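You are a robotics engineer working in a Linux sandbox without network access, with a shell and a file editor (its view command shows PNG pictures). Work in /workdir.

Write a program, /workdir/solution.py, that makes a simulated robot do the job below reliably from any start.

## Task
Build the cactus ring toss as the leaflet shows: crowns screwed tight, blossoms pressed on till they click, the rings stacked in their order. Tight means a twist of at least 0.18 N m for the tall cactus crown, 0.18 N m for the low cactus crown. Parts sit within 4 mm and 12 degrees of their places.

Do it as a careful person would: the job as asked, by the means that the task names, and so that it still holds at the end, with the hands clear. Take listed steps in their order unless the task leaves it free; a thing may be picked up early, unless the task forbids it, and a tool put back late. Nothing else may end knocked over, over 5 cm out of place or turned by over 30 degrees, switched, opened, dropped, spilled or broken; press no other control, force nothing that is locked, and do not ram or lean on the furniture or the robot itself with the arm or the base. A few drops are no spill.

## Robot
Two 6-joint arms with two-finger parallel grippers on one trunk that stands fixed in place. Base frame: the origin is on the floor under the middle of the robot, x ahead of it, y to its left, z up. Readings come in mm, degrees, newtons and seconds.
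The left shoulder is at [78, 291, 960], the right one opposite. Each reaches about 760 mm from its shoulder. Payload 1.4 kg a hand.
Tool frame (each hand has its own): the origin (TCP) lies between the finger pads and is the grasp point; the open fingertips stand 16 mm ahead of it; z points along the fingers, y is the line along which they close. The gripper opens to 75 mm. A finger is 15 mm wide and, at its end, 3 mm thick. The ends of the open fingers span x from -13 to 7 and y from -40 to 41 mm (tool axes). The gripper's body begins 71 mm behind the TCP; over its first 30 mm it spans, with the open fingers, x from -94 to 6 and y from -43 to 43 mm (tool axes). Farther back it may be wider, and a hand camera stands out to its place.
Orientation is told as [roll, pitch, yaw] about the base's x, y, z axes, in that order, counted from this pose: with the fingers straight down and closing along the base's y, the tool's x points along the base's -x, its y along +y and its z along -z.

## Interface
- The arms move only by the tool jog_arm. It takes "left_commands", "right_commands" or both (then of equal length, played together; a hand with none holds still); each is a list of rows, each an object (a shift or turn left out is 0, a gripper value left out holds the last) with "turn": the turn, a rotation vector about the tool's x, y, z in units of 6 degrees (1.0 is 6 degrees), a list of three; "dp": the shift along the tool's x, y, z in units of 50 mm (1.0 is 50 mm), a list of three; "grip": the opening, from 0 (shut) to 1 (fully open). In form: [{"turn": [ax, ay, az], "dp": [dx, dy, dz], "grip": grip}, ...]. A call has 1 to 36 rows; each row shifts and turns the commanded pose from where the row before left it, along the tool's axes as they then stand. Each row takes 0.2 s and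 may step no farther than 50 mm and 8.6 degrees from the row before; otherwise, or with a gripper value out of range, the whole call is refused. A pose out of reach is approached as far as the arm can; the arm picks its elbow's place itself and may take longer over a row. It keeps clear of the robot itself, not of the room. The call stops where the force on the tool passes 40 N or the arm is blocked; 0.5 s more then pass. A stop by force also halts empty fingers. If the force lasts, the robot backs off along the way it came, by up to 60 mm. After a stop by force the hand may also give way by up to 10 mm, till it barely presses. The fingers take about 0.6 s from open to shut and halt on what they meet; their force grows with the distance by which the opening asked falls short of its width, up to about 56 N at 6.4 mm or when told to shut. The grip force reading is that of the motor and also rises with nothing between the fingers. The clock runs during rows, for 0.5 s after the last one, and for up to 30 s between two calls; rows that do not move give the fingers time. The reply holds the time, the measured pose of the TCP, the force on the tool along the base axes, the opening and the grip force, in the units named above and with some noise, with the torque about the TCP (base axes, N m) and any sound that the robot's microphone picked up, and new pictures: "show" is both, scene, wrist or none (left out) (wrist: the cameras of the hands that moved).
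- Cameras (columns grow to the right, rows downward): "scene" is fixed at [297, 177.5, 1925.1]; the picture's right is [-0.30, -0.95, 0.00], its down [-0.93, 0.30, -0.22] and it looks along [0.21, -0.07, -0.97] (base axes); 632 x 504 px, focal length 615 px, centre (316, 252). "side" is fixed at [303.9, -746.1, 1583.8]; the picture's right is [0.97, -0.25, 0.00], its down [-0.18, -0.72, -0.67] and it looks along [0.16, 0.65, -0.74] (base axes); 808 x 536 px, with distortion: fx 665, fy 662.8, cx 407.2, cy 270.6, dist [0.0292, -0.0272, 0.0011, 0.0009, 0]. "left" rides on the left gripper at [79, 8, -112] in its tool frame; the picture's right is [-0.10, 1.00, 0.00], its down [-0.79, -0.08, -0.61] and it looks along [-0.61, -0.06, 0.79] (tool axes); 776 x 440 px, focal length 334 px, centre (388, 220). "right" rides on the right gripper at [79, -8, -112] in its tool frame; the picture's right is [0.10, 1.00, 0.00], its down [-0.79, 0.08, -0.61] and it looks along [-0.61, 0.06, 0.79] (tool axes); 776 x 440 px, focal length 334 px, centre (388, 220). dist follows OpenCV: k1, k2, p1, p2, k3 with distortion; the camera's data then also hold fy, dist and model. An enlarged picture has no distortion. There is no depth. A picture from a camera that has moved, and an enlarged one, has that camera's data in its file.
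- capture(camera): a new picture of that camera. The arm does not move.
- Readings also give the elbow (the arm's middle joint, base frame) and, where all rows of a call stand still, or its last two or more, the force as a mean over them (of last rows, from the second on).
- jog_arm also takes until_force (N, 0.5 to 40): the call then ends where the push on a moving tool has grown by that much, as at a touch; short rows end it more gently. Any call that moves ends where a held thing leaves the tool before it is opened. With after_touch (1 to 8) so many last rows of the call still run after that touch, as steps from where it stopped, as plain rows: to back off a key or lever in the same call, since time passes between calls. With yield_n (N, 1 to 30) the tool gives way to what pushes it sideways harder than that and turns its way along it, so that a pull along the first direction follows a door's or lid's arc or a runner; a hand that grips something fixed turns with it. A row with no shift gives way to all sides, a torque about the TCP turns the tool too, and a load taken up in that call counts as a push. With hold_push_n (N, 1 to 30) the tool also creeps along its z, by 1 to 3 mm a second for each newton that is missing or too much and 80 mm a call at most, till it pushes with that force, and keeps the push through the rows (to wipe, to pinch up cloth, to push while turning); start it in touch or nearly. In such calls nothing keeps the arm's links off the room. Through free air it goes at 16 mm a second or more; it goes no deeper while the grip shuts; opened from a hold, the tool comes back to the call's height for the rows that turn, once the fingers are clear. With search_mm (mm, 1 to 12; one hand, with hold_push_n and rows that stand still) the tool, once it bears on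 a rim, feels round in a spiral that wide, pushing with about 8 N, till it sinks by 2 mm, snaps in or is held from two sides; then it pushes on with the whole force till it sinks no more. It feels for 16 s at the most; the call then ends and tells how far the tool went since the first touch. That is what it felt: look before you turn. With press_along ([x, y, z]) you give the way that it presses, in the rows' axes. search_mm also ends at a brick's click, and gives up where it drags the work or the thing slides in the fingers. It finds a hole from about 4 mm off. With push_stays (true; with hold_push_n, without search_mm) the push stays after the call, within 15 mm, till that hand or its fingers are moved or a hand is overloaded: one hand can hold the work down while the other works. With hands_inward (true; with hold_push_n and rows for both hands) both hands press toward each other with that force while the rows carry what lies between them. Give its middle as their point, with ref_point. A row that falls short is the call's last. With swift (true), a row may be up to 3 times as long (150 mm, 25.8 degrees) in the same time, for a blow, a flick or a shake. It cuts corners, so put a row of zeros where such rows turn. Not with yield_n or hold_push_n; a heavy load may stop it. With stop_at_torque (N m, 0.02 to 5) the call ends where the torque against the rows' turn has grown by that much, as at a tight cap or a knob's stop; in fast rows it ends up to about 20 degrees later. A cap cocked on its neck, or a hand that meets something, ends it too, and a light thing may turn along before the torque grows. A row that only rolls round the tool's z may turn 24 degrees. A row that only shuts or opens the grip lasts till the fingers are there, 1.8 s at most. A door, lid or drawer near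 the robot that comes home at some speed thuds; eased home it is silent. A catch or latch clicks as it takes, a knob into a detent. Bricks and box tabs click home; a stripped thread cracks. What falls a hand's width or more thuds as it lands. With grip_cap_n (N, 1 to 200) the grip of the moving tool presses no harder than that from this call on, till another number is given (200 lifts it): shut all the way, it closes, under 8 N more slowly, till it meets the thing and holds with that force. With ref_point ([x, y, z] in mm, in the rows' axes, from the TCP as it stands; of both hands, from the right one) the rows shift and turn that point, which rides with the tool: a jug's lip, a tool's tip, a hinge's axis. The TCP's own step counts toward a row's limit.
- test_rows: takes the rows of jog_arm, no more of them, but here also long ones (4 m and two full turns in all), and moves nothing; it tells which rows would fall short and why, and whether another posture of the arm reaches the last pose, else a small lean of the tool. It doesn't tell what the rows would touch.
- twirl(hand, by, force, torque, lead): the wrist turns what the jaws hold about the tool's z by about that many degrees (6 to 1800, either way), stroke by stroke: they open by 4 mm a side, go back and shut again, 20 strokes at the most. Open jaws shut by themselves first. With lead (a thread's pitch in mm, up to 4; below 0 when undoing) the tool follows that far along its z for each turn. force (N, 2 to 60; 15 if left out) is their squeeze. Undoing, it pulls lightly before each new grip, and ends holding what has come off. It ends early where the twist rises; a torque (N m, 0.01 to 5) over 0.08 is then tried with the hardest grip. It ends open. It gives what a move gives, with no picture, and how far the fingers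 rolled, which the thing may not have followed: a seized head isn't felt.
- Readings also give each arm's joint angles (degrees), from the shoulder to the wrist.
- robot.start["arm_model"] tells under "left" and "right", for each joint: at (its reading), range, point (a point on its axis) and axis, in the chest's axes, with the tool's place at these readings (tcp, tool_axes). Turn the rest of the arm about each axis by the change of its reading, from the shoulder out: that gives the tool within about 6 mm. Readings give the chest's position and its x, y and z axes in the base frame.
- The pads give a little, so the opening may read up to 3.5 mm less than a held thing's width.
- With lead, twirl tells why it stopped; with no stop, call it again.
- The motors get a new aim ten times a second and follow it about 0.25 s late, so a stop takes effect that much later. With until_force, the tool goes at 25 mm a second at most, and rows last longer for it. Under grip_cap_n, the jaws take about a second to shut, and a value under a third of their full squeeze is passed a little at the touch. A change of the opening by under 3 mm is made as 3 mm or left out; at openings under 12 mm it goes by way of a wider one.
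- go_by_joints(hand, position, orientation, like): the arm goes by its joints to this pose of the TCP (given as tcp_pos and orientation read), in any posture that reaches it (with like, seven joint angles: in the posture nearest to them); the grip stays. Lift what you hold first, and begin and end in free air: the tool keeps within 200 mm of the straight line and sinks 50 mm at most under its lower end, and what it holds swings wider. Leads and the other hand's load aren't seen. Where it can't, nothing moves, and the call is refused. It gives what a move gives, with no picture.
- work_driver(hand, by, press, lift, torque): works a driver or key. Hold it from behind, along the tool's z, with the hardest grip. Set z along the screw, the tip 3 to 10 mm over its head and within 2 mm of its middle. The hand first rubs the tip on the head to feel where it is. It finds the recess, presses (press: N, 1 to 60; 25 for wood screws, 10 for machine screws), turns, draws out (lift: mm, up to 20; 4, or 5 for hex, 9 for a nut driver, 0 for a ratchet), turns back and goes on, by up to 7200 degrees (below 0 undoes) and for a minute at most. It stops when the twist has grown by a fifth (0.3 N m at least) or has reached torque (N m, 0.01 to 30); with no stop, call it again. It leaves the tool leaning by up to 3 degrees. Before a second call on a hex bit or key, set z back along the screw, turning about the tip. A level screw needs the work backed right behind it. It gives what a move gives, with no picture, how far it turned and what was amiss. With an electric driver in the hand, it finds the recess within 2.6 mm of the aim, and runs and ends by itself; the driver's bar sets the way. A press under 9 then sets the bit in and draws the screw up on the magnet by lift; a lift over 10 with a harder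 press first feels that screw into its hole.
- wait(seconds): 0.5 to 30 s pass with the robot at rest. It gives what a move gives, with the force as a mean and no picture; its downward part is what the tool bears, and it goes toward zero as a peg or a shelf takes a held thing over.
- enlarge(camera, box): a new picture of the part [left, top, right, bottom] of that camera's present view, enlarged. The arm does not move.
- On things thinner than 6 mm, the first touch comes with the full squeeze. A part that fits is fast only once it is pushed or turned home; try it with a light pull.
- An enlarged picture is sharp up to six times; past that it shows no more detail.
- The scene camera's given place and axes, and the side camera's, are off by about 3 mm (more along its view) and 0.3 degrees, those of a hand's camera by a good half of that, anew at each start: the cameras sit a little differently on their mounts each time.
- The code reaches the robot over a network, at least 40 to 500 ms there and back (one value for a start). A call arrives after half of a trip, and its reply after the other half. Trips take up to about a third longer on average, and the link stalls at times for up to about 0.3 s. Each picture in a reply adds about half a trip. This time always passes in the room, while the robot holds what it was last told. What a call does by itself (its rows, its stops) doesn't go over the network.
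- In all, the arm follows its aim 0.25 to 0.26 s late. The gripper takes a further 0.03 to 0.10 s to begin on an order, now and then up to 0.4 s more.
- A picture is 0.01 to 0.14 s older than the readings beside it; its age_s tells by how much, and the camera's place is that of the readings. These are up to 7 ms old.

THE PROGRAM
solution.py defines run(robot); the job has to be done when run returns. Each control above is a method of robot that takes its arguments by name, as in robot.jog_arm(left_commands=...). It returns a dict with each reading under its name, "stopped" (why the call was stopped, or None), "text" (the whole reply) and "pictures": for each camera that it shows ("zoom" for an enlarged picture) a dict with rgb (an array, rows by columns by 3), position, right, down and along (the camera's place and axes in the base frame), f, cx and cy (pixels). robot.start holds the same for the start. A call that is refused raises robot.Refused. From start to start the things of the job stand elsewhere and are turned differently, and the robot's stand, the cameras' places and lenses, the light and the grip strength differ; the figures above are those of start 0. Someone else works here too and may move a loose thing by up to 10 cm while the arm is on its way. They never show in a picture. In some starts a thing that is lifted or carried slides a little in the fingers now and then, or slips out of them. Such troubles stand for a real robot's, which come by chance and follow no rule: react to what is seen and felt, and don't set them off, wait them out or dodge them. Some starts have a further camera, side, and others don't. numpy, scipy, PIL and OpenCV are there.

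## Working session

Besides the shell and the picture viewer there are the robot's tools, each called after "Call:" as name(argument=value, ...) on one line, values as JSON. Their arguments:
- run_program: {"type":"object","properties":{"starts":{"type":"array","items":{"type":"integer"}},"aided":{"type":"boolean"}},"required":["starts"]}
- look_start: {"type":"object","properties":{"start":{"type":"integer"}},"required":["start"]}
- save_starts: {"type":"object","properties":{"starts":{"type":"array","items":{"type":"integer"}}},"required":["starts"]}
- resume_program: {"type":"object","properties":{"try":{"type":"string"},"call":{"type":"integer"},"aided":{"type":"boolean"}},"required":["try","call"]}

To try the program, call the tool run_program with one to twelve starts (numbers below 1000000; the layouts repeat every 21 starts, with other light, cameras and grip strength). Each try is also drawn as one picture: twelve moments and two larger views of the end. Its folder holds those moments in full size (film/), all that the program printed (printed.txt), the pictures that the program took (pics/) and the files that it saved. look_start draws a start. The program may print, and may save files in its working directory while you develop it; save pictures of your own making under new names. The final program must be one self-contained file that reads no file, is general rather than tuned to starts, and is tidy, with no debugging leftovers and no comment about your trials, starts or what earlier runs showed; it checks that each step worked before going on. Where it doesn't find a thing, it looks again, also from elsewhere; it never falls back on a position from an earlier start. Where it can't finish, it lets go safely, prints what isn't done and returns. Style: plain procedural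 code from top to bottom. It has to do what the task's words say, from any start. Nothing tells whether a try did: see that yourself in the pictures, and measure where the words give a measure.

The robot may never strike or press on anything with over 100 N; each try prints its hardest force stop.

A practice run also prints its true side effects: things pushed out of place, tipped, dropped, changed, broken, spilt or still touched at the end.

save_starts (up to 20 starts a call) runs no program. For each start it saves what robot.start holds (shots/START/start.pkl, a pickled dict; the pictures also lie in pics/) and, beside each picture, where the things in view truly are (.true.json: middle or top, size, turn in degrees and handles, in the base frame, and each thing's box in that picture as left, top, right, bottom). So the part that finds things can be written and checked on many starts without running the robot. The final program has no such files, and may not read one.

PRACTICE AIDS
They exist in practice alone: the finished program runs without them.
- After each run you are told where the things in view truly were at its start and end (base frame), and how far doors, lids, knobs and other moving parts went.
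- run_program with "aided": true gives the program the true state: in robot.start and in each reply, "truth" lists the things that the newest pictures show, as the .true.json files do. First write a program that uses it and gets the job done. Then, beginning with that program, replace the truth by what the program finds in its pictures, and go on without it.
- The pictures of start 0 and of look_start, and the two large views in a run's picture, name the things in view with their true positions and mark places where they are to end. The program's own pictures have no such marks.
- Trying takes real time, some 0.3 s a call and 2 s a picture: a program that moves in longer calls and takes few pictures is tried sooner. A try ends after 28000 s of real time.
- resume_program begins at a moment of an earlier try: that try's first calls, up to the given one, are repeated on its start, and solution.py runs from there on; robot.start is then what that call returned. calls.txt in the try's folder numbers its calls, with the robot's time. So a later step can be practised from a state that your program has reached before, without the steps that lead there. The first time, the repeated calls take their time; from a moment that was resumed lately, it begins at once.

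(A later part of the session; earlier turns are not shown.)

```bash
cd /workdir; cat src/p1_base.py src/p3_arms.py
```

```text
"""Build the cactus ring toss.

The scene camera and both hand cameras feed one map of the table, in which every thing is a solid model
fitted to its coloured outline. Each part is fetched with a planned grasp (set down and taken anew where
one grasp can't do it), lined up over its post under two cameras, put on, and checked.
Lengths are in mm, angles in degrees, poses are 4 x 4 matrices.
"""
import heapq

import cv2
import numpy as np
from scipy.optimize import least_squares
from scipy.sparse import csr_matrix
from scipy.sparse.csgraph import dijkstra
from scipy.spatial.transform import Rotation


class Record:
    """A bundle of named values."""

    def __init__(self, **fields):
        self.__dict__.update(fields)


class Trouble(Exception):
    """Something did not go as planned, so the step is begun afresh."""


world = Record()

# ---------------------------------------------------------------- poses

X, Y, Z = range(3)
DOWN = np.diag([-1.0, 1, -1, 1])
norm = np.linalg.norm
inverse = np.linalg.inv


def unit(v):
    return v / (norm(v, axis=-1, keepdims=True) + 1e-9)


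def shift(p):
    p = np.asarray(p, float)
    T = np.broadcast_to(np.eye(4), p.shape[:-1] + (4, 4)).copy()
    T[..., :3, 3] = p
    return T


def turn(axis, degrees):
    a = np.radians(degrees)
    T = shift(np.zeros(np.shape(a) + (3,)))
    i, j = (axis + 1) % 3, (axis + 2) % 3
    T[..., i, i] = T[..., j, j] = np.cos(a)
    T[..., j, i], T[..., i, j] = np.sin(a), -np.sin(a)
    return T


def tool(p, yaw, tilt, roll=0):
    """The tool at p, its fingers tilted from straight down towards the bearing yaw."""
    return shift(p) @ turn(Z, yaw) @ turn(Y, -np.asarray(tilt)) @ turn(Z, roll) @ DOWN


def raised(T, height):
    return shift(np.multiply.outer(height, [0, 0, 1])) @ T


def swung(T, centre, degrees):
    return shift(centre) @ turn(Z, degrees) @ shift(-centre) @ T


def placed(T, points):
    return points @ np.swapaxes(T[..., :3, :3], -1, -2) + T[..., None, :3, 3]


def local(T, points):
    return (points - T[:3, 3]) @ T[:3, :3]


def nudged(T, step):
    """T shifted by step[:3] and turned about its own origin by step[3:], both in world axes."""
    moved = shift(T[:3, 3] + step[:3])
    moved[:3, :3] = Rotation.from_rotvec(step[3:], degrees=True).as_matrix() @ T[:3, :3]
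    return moved


def gap(A, B):
    """The step that takes B to A."""
    return np.r_[A[:3, 3] - B[:3, 3], Rotation.from_matrix(A[:3, :3] @ B[:3, :3].T).as_rotvec(degrees=True)]


def bearing(v):
    return np.degrees(np.arctan2(v[..., 1], v[..., 0]))


def heading(degrees):
    return turn(Z, degrees)[..., :3, 0]


def wrapped(angle, period=360):
    return (angle + period / 2) % period - period / 2


def combinations(*axes):
    return [a.ravel() for a in np.meshgrid(*axes, indexing='ij')]


# ---------------------------------------------------------------- the things, as signed distances

OTHER, TABLE, GREEN, LIME, WOOD, YELLOW, ORANGE, RED, PINK, BLUE, WHITE = range(11)
TALL_POST, MID_POST, PEG = -105.5, 15.0, 130.0
BOARD_TOP, RACK_TOP, STUD = 24.0, 12.0, 14


# Points on a finger's inner face, with a little to spare, in tool axes.
PAD = np.array([[x, 0, z] for z in range(16, -41, -4) for x in np.linspace(9, 0.9 * z - 21, 9)])


def span(a, b):
    return np.sqrt(a * a + b * b)


def corner(a, b):
    return np.minimum(np.maximum(a, b), 0) + span(np.maximum(a, 0), np.maximum(b, 0))


def column(across, z, low, high):
    return corner(across, np.abs(z - (low + high) / 2) - (high - low) / 2)


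def plate(x, y, z, half_x, half_y, rounding, height):
    return column(corner(np.abs(x) - half_x + rounding, np.abs(y) - half_y + rounding) - rounding, z, 0, height)


def drum(radius, height):
    return lambda x, y, z: column(span(x, y) - radius, z, 0, height)


def dome(radius, height, cap):
    def shape(x, y, z):
        bulge = np.cbrt((span(x, y) / radius) ** 3 + (np.maximum(z - height + cap, 0) / cap) ** 3)
        return corner((bulge - 1) * radius, -z)
    return shape


def ring_shape(x, y, z):
    return corner(np.abs(span(x, y) - 25) - 1.2, np.abs(z - 5.5) - 2.7) - 2.8


def limb_shape(x, y, z):
    aside = corner(x - 30, 30 - z) - 18
    tube = np.sqrt(aside ** 2 + y ** 2 + np.maximum(z - 52, 0) ** 2) - 10
    return np.minimum(column(span(x, y) - 16.3, z, 0, 25.3), np.maximum(tube, 8 - x))


def board_shape(x, y, z):
    distance = np.minimum(plate(x, y, z, 179.8, 61.8, 41, BOARD_TOP), column(span(x - PEG, y) - 5, z, 5, 45))
    for post, top in ((TALL_POST, 136), (MID_POST, 88)):
        distance = np.minimum(distance, column(np.maximum(np.abs(x - post), np.abs(y)) - 6, z, 5, top))
    return distance


def rack_shape(x, y, z):
    pegs = span(np.minimum(np.abs(x), np.abs(np.abs(x) - 70)), y) - 4.5
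    return np.minimum(plate(x, y, z, 99.5, 55, 5, RACK_TOP), column(pegs, z, 5, 40))


def slope(shape, points):
    steps = np.vstack([np.eye(3), -np.eye(3)]) * 0.3
    values = shape(*np.moveaxis(points[:, None] + steps, -1, 0))
    return unit(values[:, :3] - values[:, 3:])


def spread(points, count):
    """That many of the points, evenly spaced."""
    chosen, distance = [0], norm(points - points[0], axis=1)
    while len(chosen) < count:
        chosen.append(distance.argmax())
        distance = np.minimum(distance, norm(points - points[chosen[-1]], axis=1))
    return points[chosen]


def round_grips(radius, holds, axis=np.eye(4), spins=np.arange(0, 360, 15)):
    """Tool poses (in the part's frame) that close across a round section, with the width held and a drawback.

    Each hold gives the height on the axis, how far ahead of the TCP the pads touch there, and its drawback.
    """
    hold, spin, tilt = combinations(range(len(holds)), spins, np.arange(-126, 127, 6))
    height, ahead, drawback = np.array(holds)[hold].T
    poses = axis @ tool(np.outer(height, [0, 0, 1]), spin, tilt) @ shift(np.outer(ahead, [-0.15, 0, -1]))
    return poses, np.full(len(poses), 2.0 * radius), drawback


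def kind(name, colour, shape, rests, grips=(), pins=(), size=70, fine=1.8):
    """A kind of thing: its colour and shape, how it can lie on a level top and how it can be gripped."""
    grid = np.arange(-size, size, fine)
    points = np.column_stack(combinations(grid, grid[np.abs(grid) < 70], grid[(grid > -3) & (grid < 140)]))
    points = points[np.abs(shape(*points.T) + fine / 4) < fine / 2]
    normals = slope(shape, points)
    skin = points - normals * shape(*points.T)[:, None]
    middle = (skin.min(0) + skin.max(0)) / 2

    grips = [np.concatenate(values) for values in zip(*grips)] or [None] * 3
    if shape is limb_shape:
        # The fingers must shut on what they aim at, and not on something thicker beside it.
        free = [shape(*placed(T, np.vstack([PAD + [0, half, 0], PAD - [0, half, 0]])).T).min() > 0
                for T, half in zip(grips[0], grips[1] / 2 + 0.8)]
        grips = [values[free] for values in grips]
        # At a pinch the hub's flat faces can be taken askew: the part then turns to suit the fingers.
        poses, widths, drawbacks = (values[grips[1] == 26] for values in grips)
        for lean in shift([0, 0, 7]) @ turn(X, [-14, 14]) @ shift([0, 0, -7]):
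            grips = [np.concatenate(pair) for pair in zip(grips, (poses @ lean, widths, drawbacks + 9))]

    def solid(x, y, z):
        distance = shape(x, y, z)
        for at, top in pins:
            distance = np.minimum(distance, column(span(x - at, y) - 4, z, 5, top))
        return distance

    return Record(name=name, colour=colour, shape=shape, solid=solid, skin=skin, middle=middle, height=skin[:, 2].max(),
                  round=colour != WOOD and shape is not limb_shape,
                  half=skin.max(0) - middle + [0, 0, 15 * bool(pins)],
                  radius=norm(skin - middle, axis=1).max(), sparse=spread(skin, 40),
                  probes=(skin - 1.5 * normals)[::max(1, len(skin) // 300)],
                  rests=[raised(R, -placed(R, skin)[:, 2].min()) for R in rests],
                  grips=grips[0], widths=grips[1], drawbacks=grips[2])


def all_kinds():
    upright, lying = np.eye(4), turn(Y, 90)
    ribs, around = np.arange(15, 360, 30), np.arange(0, 360, 15)
    limb_rests = [turn(Y, 8) @ turn(X, 90), turn(Y, 8) @ turn(X, -90), turn(Y, 12), upright]
    limb_grips = [round_grips(10, [(44, 3, 0.4), (44, 8, 0.8), (44, 11.5, 2)], shift([48, 0, 0]), np.r_[around, 82, 98, 262, 278]),
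                  round_grips(10, [(0, 3, 0.6), (0, 8, 1.5)], shift([42.7, 0, 17.3]) @ turn(Y, 45)),
                  round_grips(10, [(0, 3, 0.2), (0, 8, 0.6), (0, 11.5, 2)], shift([29, 0, 12]) @ turn(Y, 90)),
                  round_grips(16.5, [(13, 4, 0), (13, 9, 0.6)], spins=[-15, 15, 165, 195]),
                  round_grips(13, [(0, 4, 2), (0, 9, 2)], shift([-5, 0, 12.6]) @ turn(Y, 90), [90, 270])]
    kinds = [
        kind('board', WOOD, board_shape, [upright], pins=((TALL_POST, 150), (MID_POST, 102)), size=186, fine=5),
        kind('rack', WOOD, rack_shape, [upright], size=106, fine=3.5),
        kind('long trunk', GREEN, drum(16.1, 40), [upright, lying],
             [round_grips(16.5, [(20, 4, 0.1), (29, 3, 0), (33, 9, 1.5)], spins=ribs)]),
        kind('short trunk', GREEN, drum(16.1, 22), [upright, lying],
             [round_grips(16.5, [(14, 4, 0), (13, 9, 0.5)], spins=ribs)]),
        kind('cactus arm', GREEN, limb_shape, limb_rests, limb_grips),
        kind('tall crown', GREEN, dome(16.6, 58, 21), [lying, upright],
             [round_grips(16.5, [(22, 4, 0), (34, 4, 0.2)])], [(0, 65)]),
        kind('low crown', GREEN, dome(16.5, 34, 21), [lying, upright],
             [round_grips(16.5, [(14, 4, 0), (14, 9, 0.5)])], [(0, 41)]),
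        kind('barrel', LIME, dome(17.9, 64, 18.5), [upright, lying], [round_grips(18.5, [(28, 3, 0), (42, 3, 0.1), (45, 9, 1.5)])])]
    for name, colour in (('pink', PINK), ('yellow', YELLOW)):
        kinds.append(kind(name + ' blossom', colour, drum(12.3, 10), [upright], [round_grips(12, [(9.5, 9, 0)])]))
    for name, colour in (('red', RED), ('orange', ORANGE), ('white', WHITE), ('blue', BLUE)):
        kinds.append(kind(name + ' ring', colour, ring_shape, [upright], [round_grips(29, [(9.5, 9, 0)])]))
    return {k.name: k for k in kinds}


KINDS = all_kinds()
NUMBERS = {'long trunk': 2, 'cactus arm': 3}

# How far a pose may stray from what is expected of it: x, y, z and turns about them.
FIXED = np.full(6, 1e-3)
RESTING = np.array([30, 30, 0.5, 1, 1, 30])
LEVEL = np.array([30, 30, 0.1, 0.05, 0.05, 30])
LEANING = np.array([30, 30, 8, 20, 20, 30])
MOUNTED = np.array([0.5, 0.5, 1, 0.7, 0.7, 2])
IN_HAND = np.array([3, 3, 3, 2.5, 2.5, 2.5])
ON_POST = np.array([1, 1, 4, 2, 2, 4])
LANDMARK = np.array([1, 1, 0.5, 1, 1, 1.5])
UNCALIBRATED = np.array([15, 15, 15, 5, 5, 5])
CALIBRATED = np.array([2, 2, 2, 0.3, 0.3, 0.3])


def posed(T, play, **fields):
    """A thing or camera at T, which is expected to be there within the given play."""
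    return Record(T=T.copy(), expected=T.copy(), play=play, **fields)


def new_thing(what, T, play):
    """A thing on the map. Where the board or a hand carries it, seat is its pose on that carrier."""
    return posed(T, play, kind=what, carrier=None, seat=None, score=1.0, usual=1.0)


def family(what):
    return what.name.split()[-1]


def middle_of(thing):
    return placed(thing.T, thing.kind.middle[None])[0]


def loose_parts():
    return [t for t in world.things if not t.carrier and t.kind.grips is not None]


def assembly():
    """The board and what has been put on it."""
    return [world.board] + [t for t in world.things if t.carrier is world.board]


def with_landmarks(things):
    """These things, and copies of all others, which steady a fit without the map being changed by it."""
    return things + [new_thing(t.kind, t.T, LANDMARK) for t in world.things if t not in things]


# ---------------------------------------------------------------- the arms

LOWEST = np.array([-140, -88, 19, -88, -88, -118])
HIGHEST = np.array([140, 118, 175, 88, 88, 118])
BACKLASH = np.array([0.165, 0, 0, 0, 0.07, 0.05])  # degrees by which a joint trails its motor
LAG = BACKLASH + [0.2, 0.8, 0.45, 0.45, 0.4, 0.25]  # and, with the motor's friction, its command
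SAG = np.array([0, 0.05, 0.1, 0, 0, 0])
STIFFNESS = np.array([1.4, 1.4, 1.4, 0.26, 0.175, 0.175])  # N m per degree
UPPER_ARM, FOREARM, CRANK, WRIST, HAND = 264.0, 252.24, 13.76, 74.0, np.array([44, 0, 166.3])
FULL_OPENING = 75.0


def links(q):
    """Upper arm, forearm, wrist and tool, seen from the shoulder, at the joint angles q."""
    upper = turn(Z, q[..., 0]) @ shift([20, 0, 0]) @ turn(Y, q[..., 1])
    fore = upper @ shift([0, 0, UPPER_ARM]) @ turn(Y, q[..., 2] - CRANK)
    wrist = fore @ shift([0, 0, FOREARM]) @ turn(Y, q[..., 3] + CRANK)
    return upper, fore, wrist, wrist @ shift([0, 0, WRIST]) @ turn(X, q[..., 4]) @ turn(Z, q[..., 5]) @ shift(HAND)


def angles(T, least_bend=0):
    """Joint angles for a tool pose seen from the shoulder; one out of reach gets the least bend of the elbow."""
    centre = T[..., :3, 3] - T[..., :3, :3] @ HAND
    swing = bearing(centre)
    M = turn(Z, -swing)[..., :3, :3] @ T[..., :3, :3]
    pitch = np.arctan2(M[..., 0, 2], M[..., 2, 2]) % (2 * np.pi)
    out = norm(centre[..., :2], axis=-1) - 20 - WRIST * np.sin(pitch)
    up = centre[..., 2] - WRIST * np.cos(pitch)
    bend = np.arccos(np.clip((out ** 2 + up ** 2 - UPPER_ARM ** 2 - FOREARM ** 2) / (2 * UPPER_ARM * FOREARM), -1, 1))
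    bend = np.maximum(bend, np.radians(least_bend))
    lean = np.arctan2(out, up) - np.arctan2(FOREARM * np.sin(bend), UPPER_ARM + FOREARM * np.cos(bend))
    rest = [lean, bend, pitch - lean - bend, -np.arcsin(np.clip(M[..., 1, 2], -1, 1)),
            np.arctan2(M[..., 1, 0], M[..., 1, 1])]
    return np.stack([swing, *np.degrees(rest)], axis=-1) + [0, 0, CRANK, -CRANK, 0, 0]


def flex(q):
    """Degrees by which the arm's own weight bends its joints."""
    upper, fore, pitch = np.moveaxis(np.radians(np.cumsum(q[..., 1:4], -1) - [0, CRANK, 0]), -1, 0)
    aside = np.radians(q[..., 4])
    hand = np.sin(pitch) * (1 + np.cos(aside)) / 2
    elbow = 0.15 * np.sin(fore) + 0.06 * hand
    return np.stack([0 * hand, elbow + 0.28 * np.sin(upper), elbow, 0.7 * hand, 0.8 * np.sin(aside) * np.cos(pitch),
                     0 * hand], -1)


def frames(arm, q):
    return [arm.drift @ arm.base @ link for link in links(q + arm.offsets + flex(q))]


def tool_at(arm, q):
    return frames(arm, q)[3]


def joints_for(arm, T):
    q = angles(inverse(arm.drift @ arm.base) @ T, LOWEST[2] + 1 + arm.offsets[2] - CRANK) - arm.offsets
    return q - flex(q)


def leeway(q):
    """Degrees left to the nearest joint limit. The last few of the elbow's add no reach to speak of."""
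    return np.minimum(q - LOWEST - [0, 0, 6, 0, 0, 0], HIGHEST - q).min(-1)


def read_pose(reply, name):
    T = shift(reply[name + '_tcp_pos'])
    T[:3, :3] = Rotation.from_euler('xyz', reply[name + '_orientation'], degrees=True).as_matrix()
    return T @ DOWN


def new_arm(name, side):
    start = world.robot.start
    shoulder = shift([60, 300 * side, 960])
    q = angles(inverse(shoulder) @ read_pose(start, name))
    mount = inverse(read_pose(start, name)) @ camera_pose(start['pictures'][name])
    return Record(name=name, side=side, shoulder=shoulder, base=shoulder, drift=np.eye(4), offsets=np.zeros(6),
                  given_mount=mount, mount=mount, q=q, goal=q, command=q, opening=start[name + '_opening'],
                  held=None, grasp=None, gape=FULL_OPENING, escape=None, calibrated=False)


def other(arm):
    return world.arms[arm is world.arms[0]]


# ---------------------------------------------------------------- keeping clear

# Balls that fill the hand: x, y, z, radius. A finger's y counts from its inner face.
FINGER = np.array([[-3, 1.5, 13, 1.5], [5, 1.5, 13, 1.5], [4, 3, 3, 3.5], [-4, 3, 3, 3.5], [-12, 3, 3, 3.5],
                   [2, 5, -11, 5.5], [-10, 5, -11, 5.5], [-23, 4, -11, 4.5], [0, 7.5, -27, 8], [-18, 7.5, -27, 8],
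                   [-36, 6, -27, 6.5], [-4, 11, -45, 11], [-26, 11, -45, 11], [-50, 9, -44, 9], [-70, 8, -52, 8],
                   [-86, 11, -58, 11], [-5, 20, -60, 11], [-32, 20, -60, 11], [-60, 20, -60, 11], [-86, 24, -58, 9]])
PALM = np.array([[x, y, -73, 13] for x in (-6, -44, -82) for y in (-31, 0, 31)]
                + [[-44, 0, z, 31] for z in (-100, -135, -170)]
                + [[x, 4, -119, 7] for x in (0, 20, 40, 60)] + [[82, 8, -117, 17]])
LIMBS = (np.array([[0, 0, 90, 45], [0, 0, 170, 45], [0, 0, 264, 58]]),
         np.array([[0, 0, 70, 50], [0, 0, 135, 45], [0, 0, 195, 40], [0, 0, 252, 40]]),
         np.array([[0, 0, 35, 38], [-48, 0, 74, 34], [-75, 0, 74, 34]]))


def hand_balls(tools, opening, side):
    """Centres (one set for each tool pose) and radii of balls that fill a hand."""
    finger = FINGER[:, :3] + np.outer(np.broadcast_to(opening, len(tools)) / 2, [0, 1, 0])[:, None]
    groups = finger, finger * [1, -1, 1], PALM[:, :3] * [1, side, 1]
    return np.concatenate([placed(tools, g) for g in groups], axis=1), np.r_[FINGER[:, 3], FINGER[:, 3], PALM[:, 3]]


def balls(arm, q, opening, load=True):
    """Centres (one set for each row of q) and radii of balls that fill the arm and what it holds."""
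    chain = frames(arm, q)
    groups = [(placed(frame, limb[:, :3]), limb[:, 3]) for frame, limb in zip(chain, LIMBS)]
    groups.append(hand_balls(chain[3], opening, arm.side))
    if arm.held and load:
        groups.append((placed(chain[3] @ arm.grasp, arm.held.kind.sparse), np.full(40, 2)))
    return np.concatenate([g[0] for g in groups], axis=1), np.concatenate([g[1] for g in groups])


def headroom(points, radii):
    """For each set of balls, the room over the table. The fingertips may come very near to it."""
    return ((points[..., 2] - world.table - radii) * np.where(radii < 4, 4, 1)).min(-1)


def box_distance(x, y, z, half):
    return corner(corner(np.abs(x) - half[0], np.abs(y) - half[1]), np.abs(z) - half[2])


def room(points, radii, things, enough=30.0):
    """For each set of balls, the least distance to these things, as far as it is less than enough."""
    flat, sizes = points.reshape(-1, 3), np.tile(radii, len(points))
    x, y, z = flat.T.copy()
    least = np.full(len(flat), enough)
    for thing in things:
        middle, half = middle_of(thing), np.abs(thing.T[:3, :3]) @ thing.kind.half + enough
        near = np.flatnonzero(np.abs(y - middle[1]) - sizes < half[1])
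        near = near[np.maximum(np.abs(x[near] - middle[0]) - half[0], z[near] - middle[2] - half[2]) < sizes[near]]
        if len(near):
            distance = thing.kind.solid(*local(thing.T, flat[near]).T.copy()) - sizes[near]
            least[near] = np.minimum(least[near], distance)
    return least.reshape(len(points), -1).min(1)


def clearance(arm, q, opening, things=None, load=True, partner=None, enough=30.0):
    """For each row of q, the distance to the nearest obstacle. partner: postures of the other arm to avoid."""
    points, radii = balls(arm, q, opening, load)
    x, y, z = np.moveaxis(local(arm.base @ shift([0, -300 * arm.side, -92]), points[:, 4:]), -1, 0)
    beam, shoulders = box_distance(x + 2, y, z, [123, 420, 26]) - 6, column(span(x, np.abs(y) - 300) - 62, z, 0, 150)
    mast = span(x + 85, y) - 32
    body = np.min([beam, shoulders, mast], axis=0) - radii[4:]
    # Behind the board the room may overhang the table, so nothing high goes there.
    back = world.back[0] - 0.09 * np.abs(points[..., 1] - world.back[1])
    overhang = corner(back + 3 - points[..., 0], world.table + 348 - points[..., 2]) - radii
    if partner is not None and arm.calibrated:
        overhang *= 3  # it is reckoned with room to spare, so a way past it needs no further margin
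    least = np.minimum(np.minimum(overhang.min(1), body.min(1)), headroom(points, radii))
    things = [t for t in (world.things if things is None else things) if t is not arm.held]
    least = np.minimum(least, room(points, radii, things + world.fences, enough))
    if partner is not None:
        theirs, sizes = balls(other(arm), partner, other(arm).opening)
        for centre, size in zip(theirs[:, sizes > 8].reshape(-1, 3), np.tile(sizes[sizes > 8], len(theirs))):
            least = np.minimum(least, (norm(points - centre, axis=-1) - radii).min(1) - size - 25)
    return least


# ---------------------------------------------------------------- moving

def follow_motors(arm, pose):
    """Where the joints have been drawn to, now that the motors stand as for this pose of the tool."""
    motors = angles(inverse(arm.shoulder) @ pose)
    arm.q = np.clip(arm.q, motors - BACKLASH, motors + BACKLASH)


def take_readings(reply):
    world.reply = reply
    for arm in world.arms:
        follow_motors(arm, read_pose(reply, arm.name))
        arm.opening = reply[arm.name + '_opening']


def rows_to(arm, commands):
    """The rows that take the arm's command through these joint angles."""
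    rows = []
    for command in commands:
        step = gap(links(command)[3], links(arm.command)[3])
        pieces = int(max(norm(step[:3]) / 46, norm(step[3:]) / 7.8)) + 1
        poses = links(np.linspace(arm.command, command, pieces + 1))[3]
        for move in inverse(poses[:-1]) @ poses[1:]:
            rows.append({'dp': (move[:3, 3] / 50).tolist(),
                         'turn': (Rotation.from_matrix(move[:3, :3]).as_rotvec(degrees=True) / 6).tolist()})
        arm.command = command
    return rows


def rows_along(arm, path, extra=0):
    """Rows for a path of joint angles, each joint led by as much as its friction holds it back."""
    path = np.vstack([arm.goal, path])
    lead = LAG * np.tanh(np.diff(path, axis=0) / 0.02) - SAG
    for arm.goal in path:
        arm.q = np.clip(arm.q, arm.goal - 0.7, arm.goal + 0.7)
    return rows_to(arm, np.clip(path[1:] + lead + extra, LOWEST + 0.5, HIGHEST - 0.5))


def start_afresh(arm):
    """The robot has made the arm's measured pose its command."""
    arm.goal = arm.command = angles(inverse(arm.shoulder) @ read_pose(world.reply, arm.name))


def play(arm, rows, **options):
    for first in range(0, len(rows), 36):
        take_readings(world.robot.jog_arm(**{arm.name + '_commands': rows[first:first + 36]}, **options))
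        if world.reply['stopped']:
            for each in world.arms:
                start_afresh(each)
            raise Trouble(world.reply['stopped'])


def eased(count):
    share = np.arange(1, count + 1) / count
    return share - 0.7 * np.sin(2 * np.pi * share) / (2 * np.pi)


def joints_along(arm, poses, slack=4):
    """Joint angles for tool poses that are in reach, or short of it by no more than the slack."""
    path = np.clip(joints_for(arm, poses), LOWEST + 0.6, HIGHEST - 0.6)
    if max(norm(gap(A, B) * [1, 1, 1, 1.5, 1.5, 1.5]) for A, B in zip(tool_at(arm, path), poses)) > slack:
        raise Trouble('a pose is out of reach')
    return path


def straight(arm, T, speed, slack=4):
    """Joint angles along the straight way from the arm's goal to T, at about that many mm a second."""
    start = tool_at(arm, arm.goal)
    step = gap(T, start)
    count = int(max(norm(step[:3]), 4 * norm(step[3:])) / (0.2 * speed)) + 1
    return joints_along(arm, np.array([nudged(start, step * share) for share in eased(count)]), slack)


def glide(arm, T, speed, slack=4):
    play(arm, rows_along(arm, straight(arm, T, speed, slack)))


def settle(arm, tolerance=1.2):
    """In free air, work off what the joints still lack of their goal."""
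    for attempt in range(5):
        step = gap(tool_at(arm, arm.goal), tool_at(arm, arm.q))
        if norm(step[:3] * [1, 1, 0.7]) < tolerance or attempt > 2 and step[2] > -1.5:
            break
        lack = arm.goal - arm.q
        way = np.sign(lack) * (np.abs(lack) > [0.06, 0.12, 0.12, 0.2, 0.2, 0.4])
        lead = np.maximum(way * (arm.command - arm.goal + 0.8 * lack), way * (0.75 * 0.8 ** attempt * way * LAG - SAG))
        play(arm, rows_to(arm, [np.where(way, arm.goal + way * np.minimum(lead, LAG + 1.5), arm.command)]))


def set_fingers(arm, opening, **options):
    play(arm, [{'grip': min(opening / FULL_OPENING, 1.0)}], **options)


def route(arm, goal):
    """Joint angles, from the arm's present goal on, between which the way to this goal is free, or None.

    The way keeps well above and away from things if it can, and comes closer only where it has to.
    """
    ends = np.array([arm.goal, goal])
    tools = tool_at(arm, ends)
    partner = other(arm).q[None]
    at_ends = clearance(arm, ends, arm.opening, partner=partner)
    offsets = [(50, 0, 0), (110, 0, 0), (190, 0, 0), (20, 45, 0), (35, 70, 0), (110, 80, 0), (35, 150, 0), (110, 170, 0),
               (0, 50, 0), (5, 130, 0), (-15, 80, 0), (0, -70, 0), (50, -50, 0), (40, 20, 70), (40, 20, -70)]
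    vias = [shift(heading(swing + 90) * aside - heading(swing) * back + [0, 0, up]) @ T
            for swing, T in zip(ends[:, 0], tools) for up, back, aside in offsets]
    vias += [tool(arm.shoulder[:3, 3] + heading(a) * out + [0, 0, up], a, tilt)
             for a in (*ends[:, 0], ends[:, 0].mean(), -15 * arm.side)
             for out, up, tilt in ((280, 50, 20), (380, 40, 35), (350, -90, 20), (480, -80, 45))]
    vias = joints_for(arm, np.array(vias))
    vias = vias[leeway(vias) > 2]
    nodes = np.vstack([ends, vias[clearance(arm, vias, arm.opening, partner=partner) > 3]])

    def length(a, b):
        return norm((nodes[a] - nodes[b]) * [9, 8, 6, 4, 3, 2])

    def risk(a, b):
        path = np.linspace(nodes[a], nodes[b], int(length(a, b) / 12) + 3)
        away = tool_at(arm, path)[:, None, :3, 3] - tools[:, :3, 3]
        free = clearance(arm, path, arm.opening, partner=partner)
        for care, cost in ((1, 0), (0.5, 500), (0.15, 2000))[:3 if arm.calibrated else 1]:
            high = (away[..., 2] > 0.6 * care * norm(away[..., :2], axis=-1) - 12).any(1)
            high |= away[:, 0, 2] + tools[0, 2, 3] > world.table + 110
            margin = (np.minimum(at_ends, 3 + 5 * care) - 2 + 0.1 * care * norm(away, axis=-1)).min(1)
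            if high.all() and (free > np.minimum(margin, 14 if arm.calibrated else 28)).all():
                return cost
        return np.inf

    queue, done = [(0.0, 0.0, [0], True)], set()
    while queue and queue[0][0] < np.inf:
        guess, cost, way, checked = heapq.heappop(queue)
        if way[-1] in done:
            continue
        if not checked:
            extra = risk(*way[-2:])
            heapq.heappush(queue, (guess + extra, cost + extra, way, True))
        elif way[-1] == 1:
            return nodes[way]
        else:
            done.add(way[-1])
            for i in set(range(len(nodes))) - done:
                so_far = cost + length(way[-1], i) + 60
                heapq.heappush(queue, (so_far + length(i, 1), so_far, way + [i], False))
    return None


def travel(arm, goal):
    """Go to these joint angles by a free way."""
    def miss():
        return norm(gap(tool_at(arm, arm.goal), tool_at(arm, arm.q))[:3])

    if np.abs(goal - arm.goal).max() < 0.05:
        return
    way, path = route(arm, np.clip(goal, LOWEST + 0.6, HIGHEST - 0.6)), []
    if way is None:
        raise Trouble('no free way for the %s arm' % arm.name)
    for a, b in zip(way, way[1:]):
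        steps = np.array([gap(B, A) for poses in [links(np.linspace(a, b, 9))[3]] for A, B in zip(poses, poses[1:])])
        count = max(norm(steps[:, :3], axis=1).max() / 3.5, norm(steps[:, 3:], axis=1).max() / 0.7, np.abs(b - a).max() / 5.5)
        path.append(a + np.outer(eased(int(count) + 2), b - a))
    play(arm, rows_along(arm, np.vstack(path)))
    if miss() > 15:
        # Rows may have fallen short, so the command is set anew: where it should be if that is near.
        if miss() > 70:
            start_afresh(arm)
        T = arm.shoulder @ links(arm.command)[3] @ DOWN
        take_readings(world.robot.go_by_joints(
            hand=arm.name, position=T[:3, 3].tolist(), like=world.reply[arm.name + '_joint angles'],
            orientation=Rotation.from_matrix(T[:3, :3]).as_euler('xyz', degrees=True).tolist()))
        if miss() > 30 or np.abs(goal - arm.goal).max() > 2:
            raise Trouble('the %s arm did not get where it was sent' % arm.name)


def resting_posture(arm):
    """Joint angles with the hand aside: farther round only where it would hide the table from the scene camera."""
    swings = np.array([58, 80, 105])
    q = angles(tool(heading(swings * arm.side) * 294 + [0, 0, 70], (swings - 3) * arm.side, 10))
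    x, y = combinations(np.arange(250, 700, 40.0), np.arange(-450, 451, 50.0))
    eye = world.scene_eye.T[:3, 3]
    centres, radii = balls(arm, q, FULL_OPENING)
    lines = unit(np.column_stack([x, y, np.full(len(x), world.table)]) - eye)
    hidden = (norm(np.cross((centres - eye)[:, :, None], lines), axis=-1) < radii[:, None] + 10).any(1).mean(1)
    return q[np.argmin(hidden + swings / 600)]


def park(arm):
    travel(arm, resting_posture(arm))
```

```bash
cd /workdir; cat src/p5_plan.py
```

```text
# ---------------------------------------------------------------- planning grasps

REGRASP = 1.5  # what each taking or leaving of a part counts for, beside its strain
LEAD = 3.7  # how far a crown sinks as it is screwed down
HOVER = 18  # height over a post's top at which a part arrives


def gape(widths, goals=False):
    """How far the fingers stand apart beside a part: less so at its goal, where room is short."""
    return np.minimum(widths + np.where(goals, 10, 16), FULL_OPENING)


def backed(T, share=1.0):
    """The tool drawn back and up from a grasp, to where its camera looks at the part."""
    return raised(T @ shift([0, 0, -30 * share]), 35 * share)


def passage(tools, widths, rises, goals):
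    """Tool poses and openings on the way to and from grasps: four with the fingers apart, three with the part."""
    poses = [backed(tools, share) for share in (0, 0.2, 0.5, 1)] + [raised(tools, rises * s) for s in (0.3, 0.65, 1)]
    return np.concatenate(poses), np.concatenate([gape(widths, goals)] * 4 + [widths] * 3)


def strain(arm, poses, spare=False):
    """How awkward these tool poses are for the arm; infinite where it can't take them. spare: prefer reach to spare."""
    q = joints_for(arm, poses)
    margin = leeway(q)
    cost = 5 / np.maximum(margin, 1) + (q[..., 4] / 70) ** 2 + (q[..., 5] / 130) ** 2
    return np.where(margin > 1, cost + spare * np.maximum(55 - q[..., 2], 0) / 8, np.inf)


def options_at(what, places, others=(), rise=50, cost=0, goal=False):
    """Every arm and grip that could hold this kind of part at these places, which differ by level moves only."""
    tools = places[0] @ what.grips
    grips = np.flatnonzero(tools[:, 2, 2] < (0.05 if goal else -0.3))
    outmost = placed(tools[grips], np.array([[82, 0, -117], [5, 0, 13]]))[..., 2] - [17, 1.5]
    grips = grips[outmost.min(1) > world.table + 0.7]
    costs = np.array([[strain(arm, place @ what.grips[grips], goal) for place in places] for arm in world.arms])
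    costs += REGRASP + cost + what.drawbacks[grips] / 2 + 2 * np.maximum(tools[grips, 2, 2] + 0.6, 0)
    costs += (0.5 if goal else 5) * tools[grips, 2, 1] ** 2
    costs += goal * 8 * np.maximum(tools[grips, 2, 0], 0) ** 0.5  # a camera above the part can't see the post
    reached = np.flatnonzero((costs < np.inf).any((0, 1)))
    for batch in np.array_split(reached, len(reached) // 60 + 1) if len(reached) else []:
        points, radii = hand_balls(*passage(tools[grips[batch]], what.widths[grips[batch]], rise, goal), 0)
        own = room(points[:4 * len(batch)], radii, [new_thing(what, places[0], FIXED)], 4.0).reshape(4, -1).min(0)
        free = np.minimum(room(points, radii, others, 4.0), headroom(points, radii)).reshape(7, -1).min(0)
        costs[..., batch] += np.where((own > 1.5) & (free > 3), (4 - own) / 2, np.inf)
    hand, place, grip = np.nonzero(costs < np.inf)
    return Record(places=places, rises=np.full(len(places), rise), goals=np.full(len(places), goal),
                  hand=hand, place=place, grip=grips[grip], cost=costs[hand, place, grip])


def crowding(arm, part, poses, openings):
    """How tight each passage is for the whole arm; infinite where it doesn't fit."""
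    q = joints_for(arm, poses)
    least = clearance(arm, q, openings, [t for t in world.things if t is not part], load=False, enough=10.0)
    least = np.where(leeway(q) > 1, least, 0).reshape(7, -1).min(0)
    return np.where(least > 3, np.maximum(10 - least, 0) / 4, np.inf)


def cheapest_way(part, start, ends, stages=(), topples=()):
    """The first move of the cheapest chain of grasps from the part's place to one of the ends, or None.

    Places and grasps are the nodes of a graph. Its edges are tried for room only as they come into question.
    A part that is left at a place of the topples falls over into the like place of the stages.
    """
    groups = [start, *stages, *ends, *stages, *topples]
    places, rises, goals, hand, grip, cost = (np.concatenate([getattr(g, name) for g in groups])
                                              for name in ('places', 'rises', 'goals', 'hand', 'grip', 'cost'))
    firsts = np.cumsum([0] + [len(g.places) for g in groups])
    at = np.concatenate([g.place + first for g, first in zip(groups, firsts)])
    first_end, count = firsts[1 + len(stages)], firsts[1 + len(stages) + len(ends)]
    node = np.where(at < count, at, 1 + (at - count) % max(first_end - 1, 1))
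    grasp, leaving = count + 2 * grip + hand, at >= first_end
    tail, head = np.where(leaving, grasp, node), np.where(leaving, node, grasp)
    size, tried = count + 2 * len(part.kind.grips), np.zeros(len(cost), bool)
    cost += world.mishaps * world.dice.random(size)[grasp]  # so that a move that failed is not simply repeated
    for _ in range(150):
        live = cost < np.inf
        graph = csr_matrix((cost[live], (tail[live], head[live])), shape=(size, size))
        since = dijkstra(graph, True, 0)
        until, onward, _ = dijkstra(graph.T, True, np.arange(first_end, count), True, min_only=True)
        if until[0] == np.inf:
            return None
        used = live & (onward[tail] == head)
        chain = [0]
        while onward[chain[-1]] >= 0:
            chain.append(onward[chain[-1]])
        used &= np.isin(tail, chain)
        if tried[used].all():
            move = np.flatnonzero(used & (tail == chain[1]))[0]
            return Record(cost=until[0], arm=world.arms[hand[move]], part=part, grip=part.kind.grips[grip[move]],
                          width=part.kind.widths[grip[move]], rise=rises[0], to=places[at[move]], final=goals[at[move]])
        through = since[tail] + cost + until[head] - 9 * used - ((at == 0) | goals[at])
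        batch = np.argsort(np.where(tried, np.inf, through))[:80]
        for which, arm in enumerate(world.arms):
            edges = batch[(hand[batch] == which) & ~tried[batch]]
            if len(edges):
                place, by = at[edges], grip[edges]
                way = passage(places[place] @ part.kind.grips[by], part.kind.widths[by], rises[place], goals[place])
                cost[edges] += crowding(arm, part, *way)
        tried[batch] = True
    return None


def free_spots(what):
    """A few places on the table, among the things, with room to set such a part down.

    The table's edge may lie just before the nearest things, so places along there are the last choice.
    """
    def amid(points):
        return np.array([cv2.pointPolygonTest(world.field, (a, b), True) > 0.75 * what.radius for a, b, _ in points])

    x, y = combinations(np.arange(200, 800, 20.0), np.arange(-500, 500, 20.0))
    points = np.column_stack([x, y, np.full(len(x), world.table + 8)])
    space = room(points[:, None], np.array([what.radius]), world.things + world.fences, 50.0)
    reach = np.array([norm((points - arm.base[:3, 3])[:, :2], axis=1) for arm in world.arms])
    worth = space - 0.2 * np.abs(reach.min(0) - 440) - 0.1 * np.maximum(reach.max(0) - 600, 0)
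    spots = []
    for margin, count in ((45, 6), (22, 3), (0, 1)):
        usable = (space > 5) & amid(points) & amid(points - [margin, 0, 0])
        for point in points[usable][np.argsort(-worth[usable])]:
            if len(spots) < count and all(norm(point - spot) > 80 for spot in spots):
                spots.append(point)
    return np.array(spots).reshape(-1, 3) - [0, 0, 8]


def at_spots(what, rest, spots):
    """Poses of a part that lies in this way at each of the spots, in all turns."""
    spot, yaw = combinations(np.arange(len(spots)), np.arange(0, 360, 24))
    return shift(spots[spot]) @ turn(Z, yaw) @ shift(-placed(rest, what.middle[None])[0] * [1, 1, 0]) @ rest


def stages(what):
    """Poses in which such a part can be set down for a new grasp: one set for each way it can lie."""
    spots = free_spots(what)
    return [at_spots(what, rest, spots) for rest in what.rests[:{'arm': 3, 'crown': 2}.get(family(what), 1)] if len(spots)]


def goal_options(step):
    """Where a step's part may be let go: in any turn that fits, at its seat or somewhat above it."""
    seats = world.board.T @ shift([step.post, 0, step.height]) @ turn(Z, step.turns)
    near = [t for t in world.things if t is world.board or t.carrier] if len(seats) == 1 else []
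    return [options_at(step.kind, raised(seats, drop), near, step.entry + HOVER - step.height - drop, drop / 20, True)
            for drop in step.drops]


def start_options(part):
    """How a part can be taken up. One that is caught on a post has to be lifted off it."""
    x, y, z = local(world.board.T, part.T[:3, 3])
    rise = max([50] + [top + HOVER - z for post, top in ((TALL_POST, 150), (MID_POST, 102)) if span(x - post, y) < 6])
    return options_at(part.kind, part.T[None], [t for t in world.things + world.fences if t is not part], rise)


def leaning(lying):
    """For poses of a cactus arm on its side, those in which it stands just too aslant to stay up and falls into them."""
    side = np.sign(lying[0, 2, 1])
    aslant = turn(Y, 12) @ turn(X, 8 * side)
    aslant = shift([0, 12 * side, -placed(aslant, KINDS['cactus arm'].skin)[:, 2].min()]) @ aslant
    return lying @ inverse(KINDS['cactus arm'].rests[int(side < 0)]) @ aslant


def plan(step, parts):
    """The next move towards getting one of these parts to the step's seat, or None."""
    def best(ways):
        return min((way for way in ways if way), key=lambda way: way.cost, default=None)

    what, goals = step.kind, goal_options(step)
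    starts = [(part, start) for part in parts for start in [start_options(part)] if len(start.cost)]
    # How the hole of a lying trunk is turned can't be seen, so such a one is first stood up.
    fallen = [(part, start) for part, start in starts if family(what) == 'trunk' and abs(part.T[2, 2]) < 0.95]
    starts = [pair for pair in starts if pair not in fallen]
    direct = best(cheapest_way(part, start, goals) for part, start in starts)
    if direct and direct.cost < 8 or not starts + fallen:
        return direct
    # Only the cactus arm has a third way to rest: stood up, where it rocks and may fall.
    resting = [options_at(what, places, cost=2 * (i == 2)) for i, places in enumerate(stages(what))]
    topples = [options_at(what, leaning(group.places), cost=0.5) for group in resting[:2] if family(what) == 'arm']
    return (best([direct] + [cheapest_way(part, start, goals, resting, topples) for part, start in starts])
            or best(cheapest_way(part, start, resting) for part, start in fallen if resting))


def can_be_moved(part):
    """Whether some grasp takes the part from where it is to a free place on the table."""
    return bool(cheapest_way(part, start_options(part), [options_at(part.kind, places) for places in stages(part.kind)]))


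def way_to_open_ground(part):
    """A function that tells how far, and through how narrow places, the part has yet to slide from given points."""
    others = [t for t in world.things + world.fences if t is not part]
    x, y = np.meshgrid(np.arange(0, 1000, 10.0), np.arange(-800, 800, 10.0), indexing='ij')
    points = np.column_stack([x.ravel(), y.ravel(), np.full(x.size, world.table + 8)])
    space = room(points[:, None], np.zeros(1), others, 90.0).reshape(x.shape) / part.kind.radius
    inside = np.minimum(points[:, :2] - world.field.min(0), world.field.max(0) - points[:, :2]).min(1).reshape(x.shape)
    reach = np.min([span(x - arm.base[0, 3], y - arm.base[1, 3]) for arm in world.arms], axis=0)
    toll = 1 + 8 * np.clip(1.05 - space, 0, 0.5) + 20 * np.clip(3 - 4 * space, 0, 1)
    toll += np.maximum(-inside, 0) / 25 + 30 * (inside < -45) + np.maximum(reach - 700, 0) / 15
    left = np.where((space > 1.1) & (reach < 560) & (x > 320) & (inside > 0), 10 * np.maximum(1.8 - space, 0), 999.0)
    for _ in range(60):
        left = np.minimum(left, np.minimum(cv2.erode(left, cv2.getStructuringElement(cv2.MORPH_CROSS, (3, 3))) + toll,
                                           cv2.erode(left, square(3)) + 1.41 * toll))
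    return lambda at: sample(left.astype(np.float32), (at[None, :, 1::-1] + [800, 0]) / 10)[0]


def landing(part, tools):
    """By how much each tool pose must rise for the shut fingertips just to rest on the part, or else on the table."""
    edges = np.linspace(FINGER[[0, 1]], FINGER[[7, 5]], 7).reshape(-1, 4)
    tips, radii = placed(tools, np.vstack([edges[:, :3], edges[:, :3] * [1, -1, 1]])), np.tile(edges[:, 3], 2)
    floor = world.table + 1.5 - (tips[..., 2] - radii).min(1)
    rise = floor + 70
    for _ in range(12):
        points = local(part.T, tips + np.outer(rise, [0, 0, 1])[:, None])
        rise = np.maximum(rise - (part.kind.shape(*np.moveaxis(points, -1, 0)) - radii).min(1), floor)
    return rise


def plan_drag(part):
    """How shut fingertips can be set on or behind a part that no grasp can get at, to draw it nearer, or None."""
    middle, body, left = middle_of(part), placed(part.T, part.kind.sparse), way_to_open_ground(part)
    arm = min(world.arms, key=lambda a: norm(middle - a.base[:3, 3]))
    others, dice, out = [t for t in world.things if t is not part], world.dice, (middle - arm.base[:3, 3]) * [1, 1, 0]
    moves = heading(dice.uniform(0, 360, 600)) * dice.uniform(25, 115, (600, 1))
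    swept = (body + moves[:, None, None] * np.linspace(0.2, 1, 5)[:, None, None]).reshape(len(moves), -1, 3)
    slack = min(room(body[None], np.zeros(len(body)), others + world.fences)[0] - 2, 4)
    gains = left(middle[None]) - left(middle + moves)
    moves, gains = (values[(gains > -1) & (norm(out + moves, axis=1) < max(norm(out) - 10, 690))
                           & (room(swept, np.zeros(swept.shape[1]), others + world.fences) > slack)] for values in (moves, gains))
    tips = dice.uniform(body.min(0) - [15, 15, 0], body.max(0) + [15, 15, 0], (250000, 3))
    tips = tips[np.abs(part.kind.shape(*local(part.T, tips).T) - 4) < 5]
    yaw, tilt, roll = dice.uniform([-40, -20 if norm(out) < 620 else 35, -90], [40, 75, 90], (len(tips), 3)).T
    tools = tool(tips, bearing(out) + yaw, tilt, roll) @ shift([0, 0, -15])
    tools = tools[strain(arm, tools) < 6][:6000]
    if len(moves) == 0 or len(tools) == 0:
        return None
    tools, which = raised(tools, landing(part, tools)), dice.integers(len(moves), size=len(tools))
    moves, gains, tips = moves[which], gains[which], placed(tools, np.array([[0, 0, 15]]))[:, 0]

    # The more the fingertips would have to climb to slip over the part, the better they hold; best by the pads' edges.
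    climb = np.min([np.max([landing(part, shift(unit(moves) * slip + np.cross(unit(moves), [0, 0, error])) @ tools)
                            for slip in (5, 10)], axis=0) for error in (-3, 3)], axis=0)
    climb[tips[:, 2] + climb < body[:, 2].max() / 4 + world.table * 3 / 4 + 6] = -np.inf  # on bare table
    lever = np.abs(np.cross(tips - body.mean(0), unit(moves))[:, 2])
    costs = (strain(arm, tools) + strain(arm, shift(moves) @ tools)) / 6
    costs += np.maximum(5 - climb, 0) / 1.5 + np.maximum(13 - climb, 0) / 5
    costs += 10 * np.maximum(np.abs(tools[:, 2, 1]) - 0.3, 0) + lever / 15 - np.minimum(gains, 18) / 4
    # Pressed on its near slope, a part that is barely in reach would slip out of it.
    slant = landing(part, shift(-2 * unit(out)) @ tools) - landing(part, shift(-5 * unit(out)) @ tools)
    costs += np.clip(slant, 0, 2) * max(norm(out) - 700, 0) / 25
    ways, start = [], part.T
    for i in np.argsort(costs)[:min(700, np.sum(costs < np.inf))]:
        poses = shift(np.outer(np.linspace(0, 1, 7), moves[i])) @ tools[i]
        if len(ways) < 6 and all(norm(moves[i] - way.move) > 20 for way in ways):
            q = joints_for(arm, np.r_[poses, [backed(tools[i]), raised(poses[-1], 40)]])
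            if min(clearance(arm, q, 0.0, others, enough=10.0).min(), leeway(q).min() + 4) > 5:
                part.T = shift(moves[i]) @ start
                ways.append(Record(arm=arm, part=part, grip=inverse(start) @ tools[i], move=moves[i],
                                   cost=costs[i] - 1.5 * can_be_moved(part), press=np.clip(3.5 - climb[i] / 2, 0, 1.5)))
                part.T = start
    return min(ways, key=lambda way: way.cost, default=None)


def plan_pull():
    """How the board can be drawn nearer by a trunk or the barrel that sits on it, or None."""
    board = world.board
    others = [t for t in world.things if t not in assembly()]
    rim = placed(board.T, board.kind.skin[board.kind.skin[:, 2] < BOARD_TOP])
    slack = min(room(rim[None], np.zeros(len(rim)), others)[0] - 1, 5)
    handles = [t for t in assembly() if t.kind.name in ('long trunk', 'barrel')]
    for handle in sorted(handles, key=lambda t: abs(t.seat[0, 3])):
        lever, grips = (handle.T - board.T)[:3, 3], []
        options = options_at(handle.kind, handle.T[None], rise=0)
        for i in np.argsort(options.cost)[:100]:
            arm, grip = world.arms[options.hand[i]], handle.kind.grips[options.grip[i]]
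            poses = np.array([backed(handle.T @ grip, share) for share in (0, 0.4, 1)])
            if clearance(arm, joints_for(arm, poses), 53.0, [t for t in world.things if t is not handle]).min() > 4:
                grips.append((arm, grip, poses))
        for length, direction in zip(*combinations([40, 30, 20], [180, 160, 200, 140, 220])):
            move = heading(direction) * length
            # Pulled off its middle, the board swings round as well.
            swing = np.degrees(np.cross(lever, move)[2] / (110 ** 2 + lever @ lever))
            motion = shift(move) @ swung(np.eye(4), handle.T[:3, 3], swing)
            swept = np.array([placed(motion, rim), (rim + placed(motion, rim)) / 2])
            if room(swept, np.zeros(len(rim)), others).min() < slack or norm((motion @ board.T)[:3, 3] - world.home) > 45:
                continue
            for arm, grip, poses in grips:
                q = joints_for(arm, np.r_[poses, shift(move) @ poses])
                if min(clearance(arm, q, 53.0, others).min(), leeway(q).min() + 3) > 4:
                    return Record(arm=arm, part=handle, grip=grip, width=handle.kind.widths[0], move=move, motion=motion)
    return None


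def leaflet_steps():
    """The leaflet's order. Heights count from the board's foot: the part's seat, and the top that it must pass."""
    def step(name, post, height, entry, turns=np.arange(0, 360, 15), drops=(0,)):
        return Record(kind=KINDS[name], post=post, height=height, entry=entry, turns=np.array(turns), drops=drops,
                      part=None, turned=0, done=False)

    quarters = [0, 90, 180, 270]
    return [step('long trunk', TALL_POST, 24, 150, quarters, (1, 12, 25, 45)),
            step('long trunk', MID_POST, 24, 102, quarters, (1, 12, 25)),
            step('cactus arm', TALL_POST, 64, 150, [180], (1, 15, 35)),
            step('cactus arm', MID_POST, 64, 102, [0], (1,)),
            step('short trunk', TALL_POST, 90, 150, quarters, (1, 12, 25)),
            step('cactus arm', TALL_POST, 112, 150, [0], (1,)),
            step('tall crown', TALL_POST, 138 + LEAD, 150),
            step('low crown', MID_POST, 90 + LEAD, 102),
            step('pink blossom', TALL_POST, 196, 203),
            step('yellow blossom', MID_POST, 124, 131),
            step('barrel', PEG, 24, 45)] + [
        step(name + ' ring', PEG, 24 + 11 * i, 88, drops=(2, 9, 18))
        for i, name in enumerate(('red', 'orange', 'white', 'blue'))]
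```

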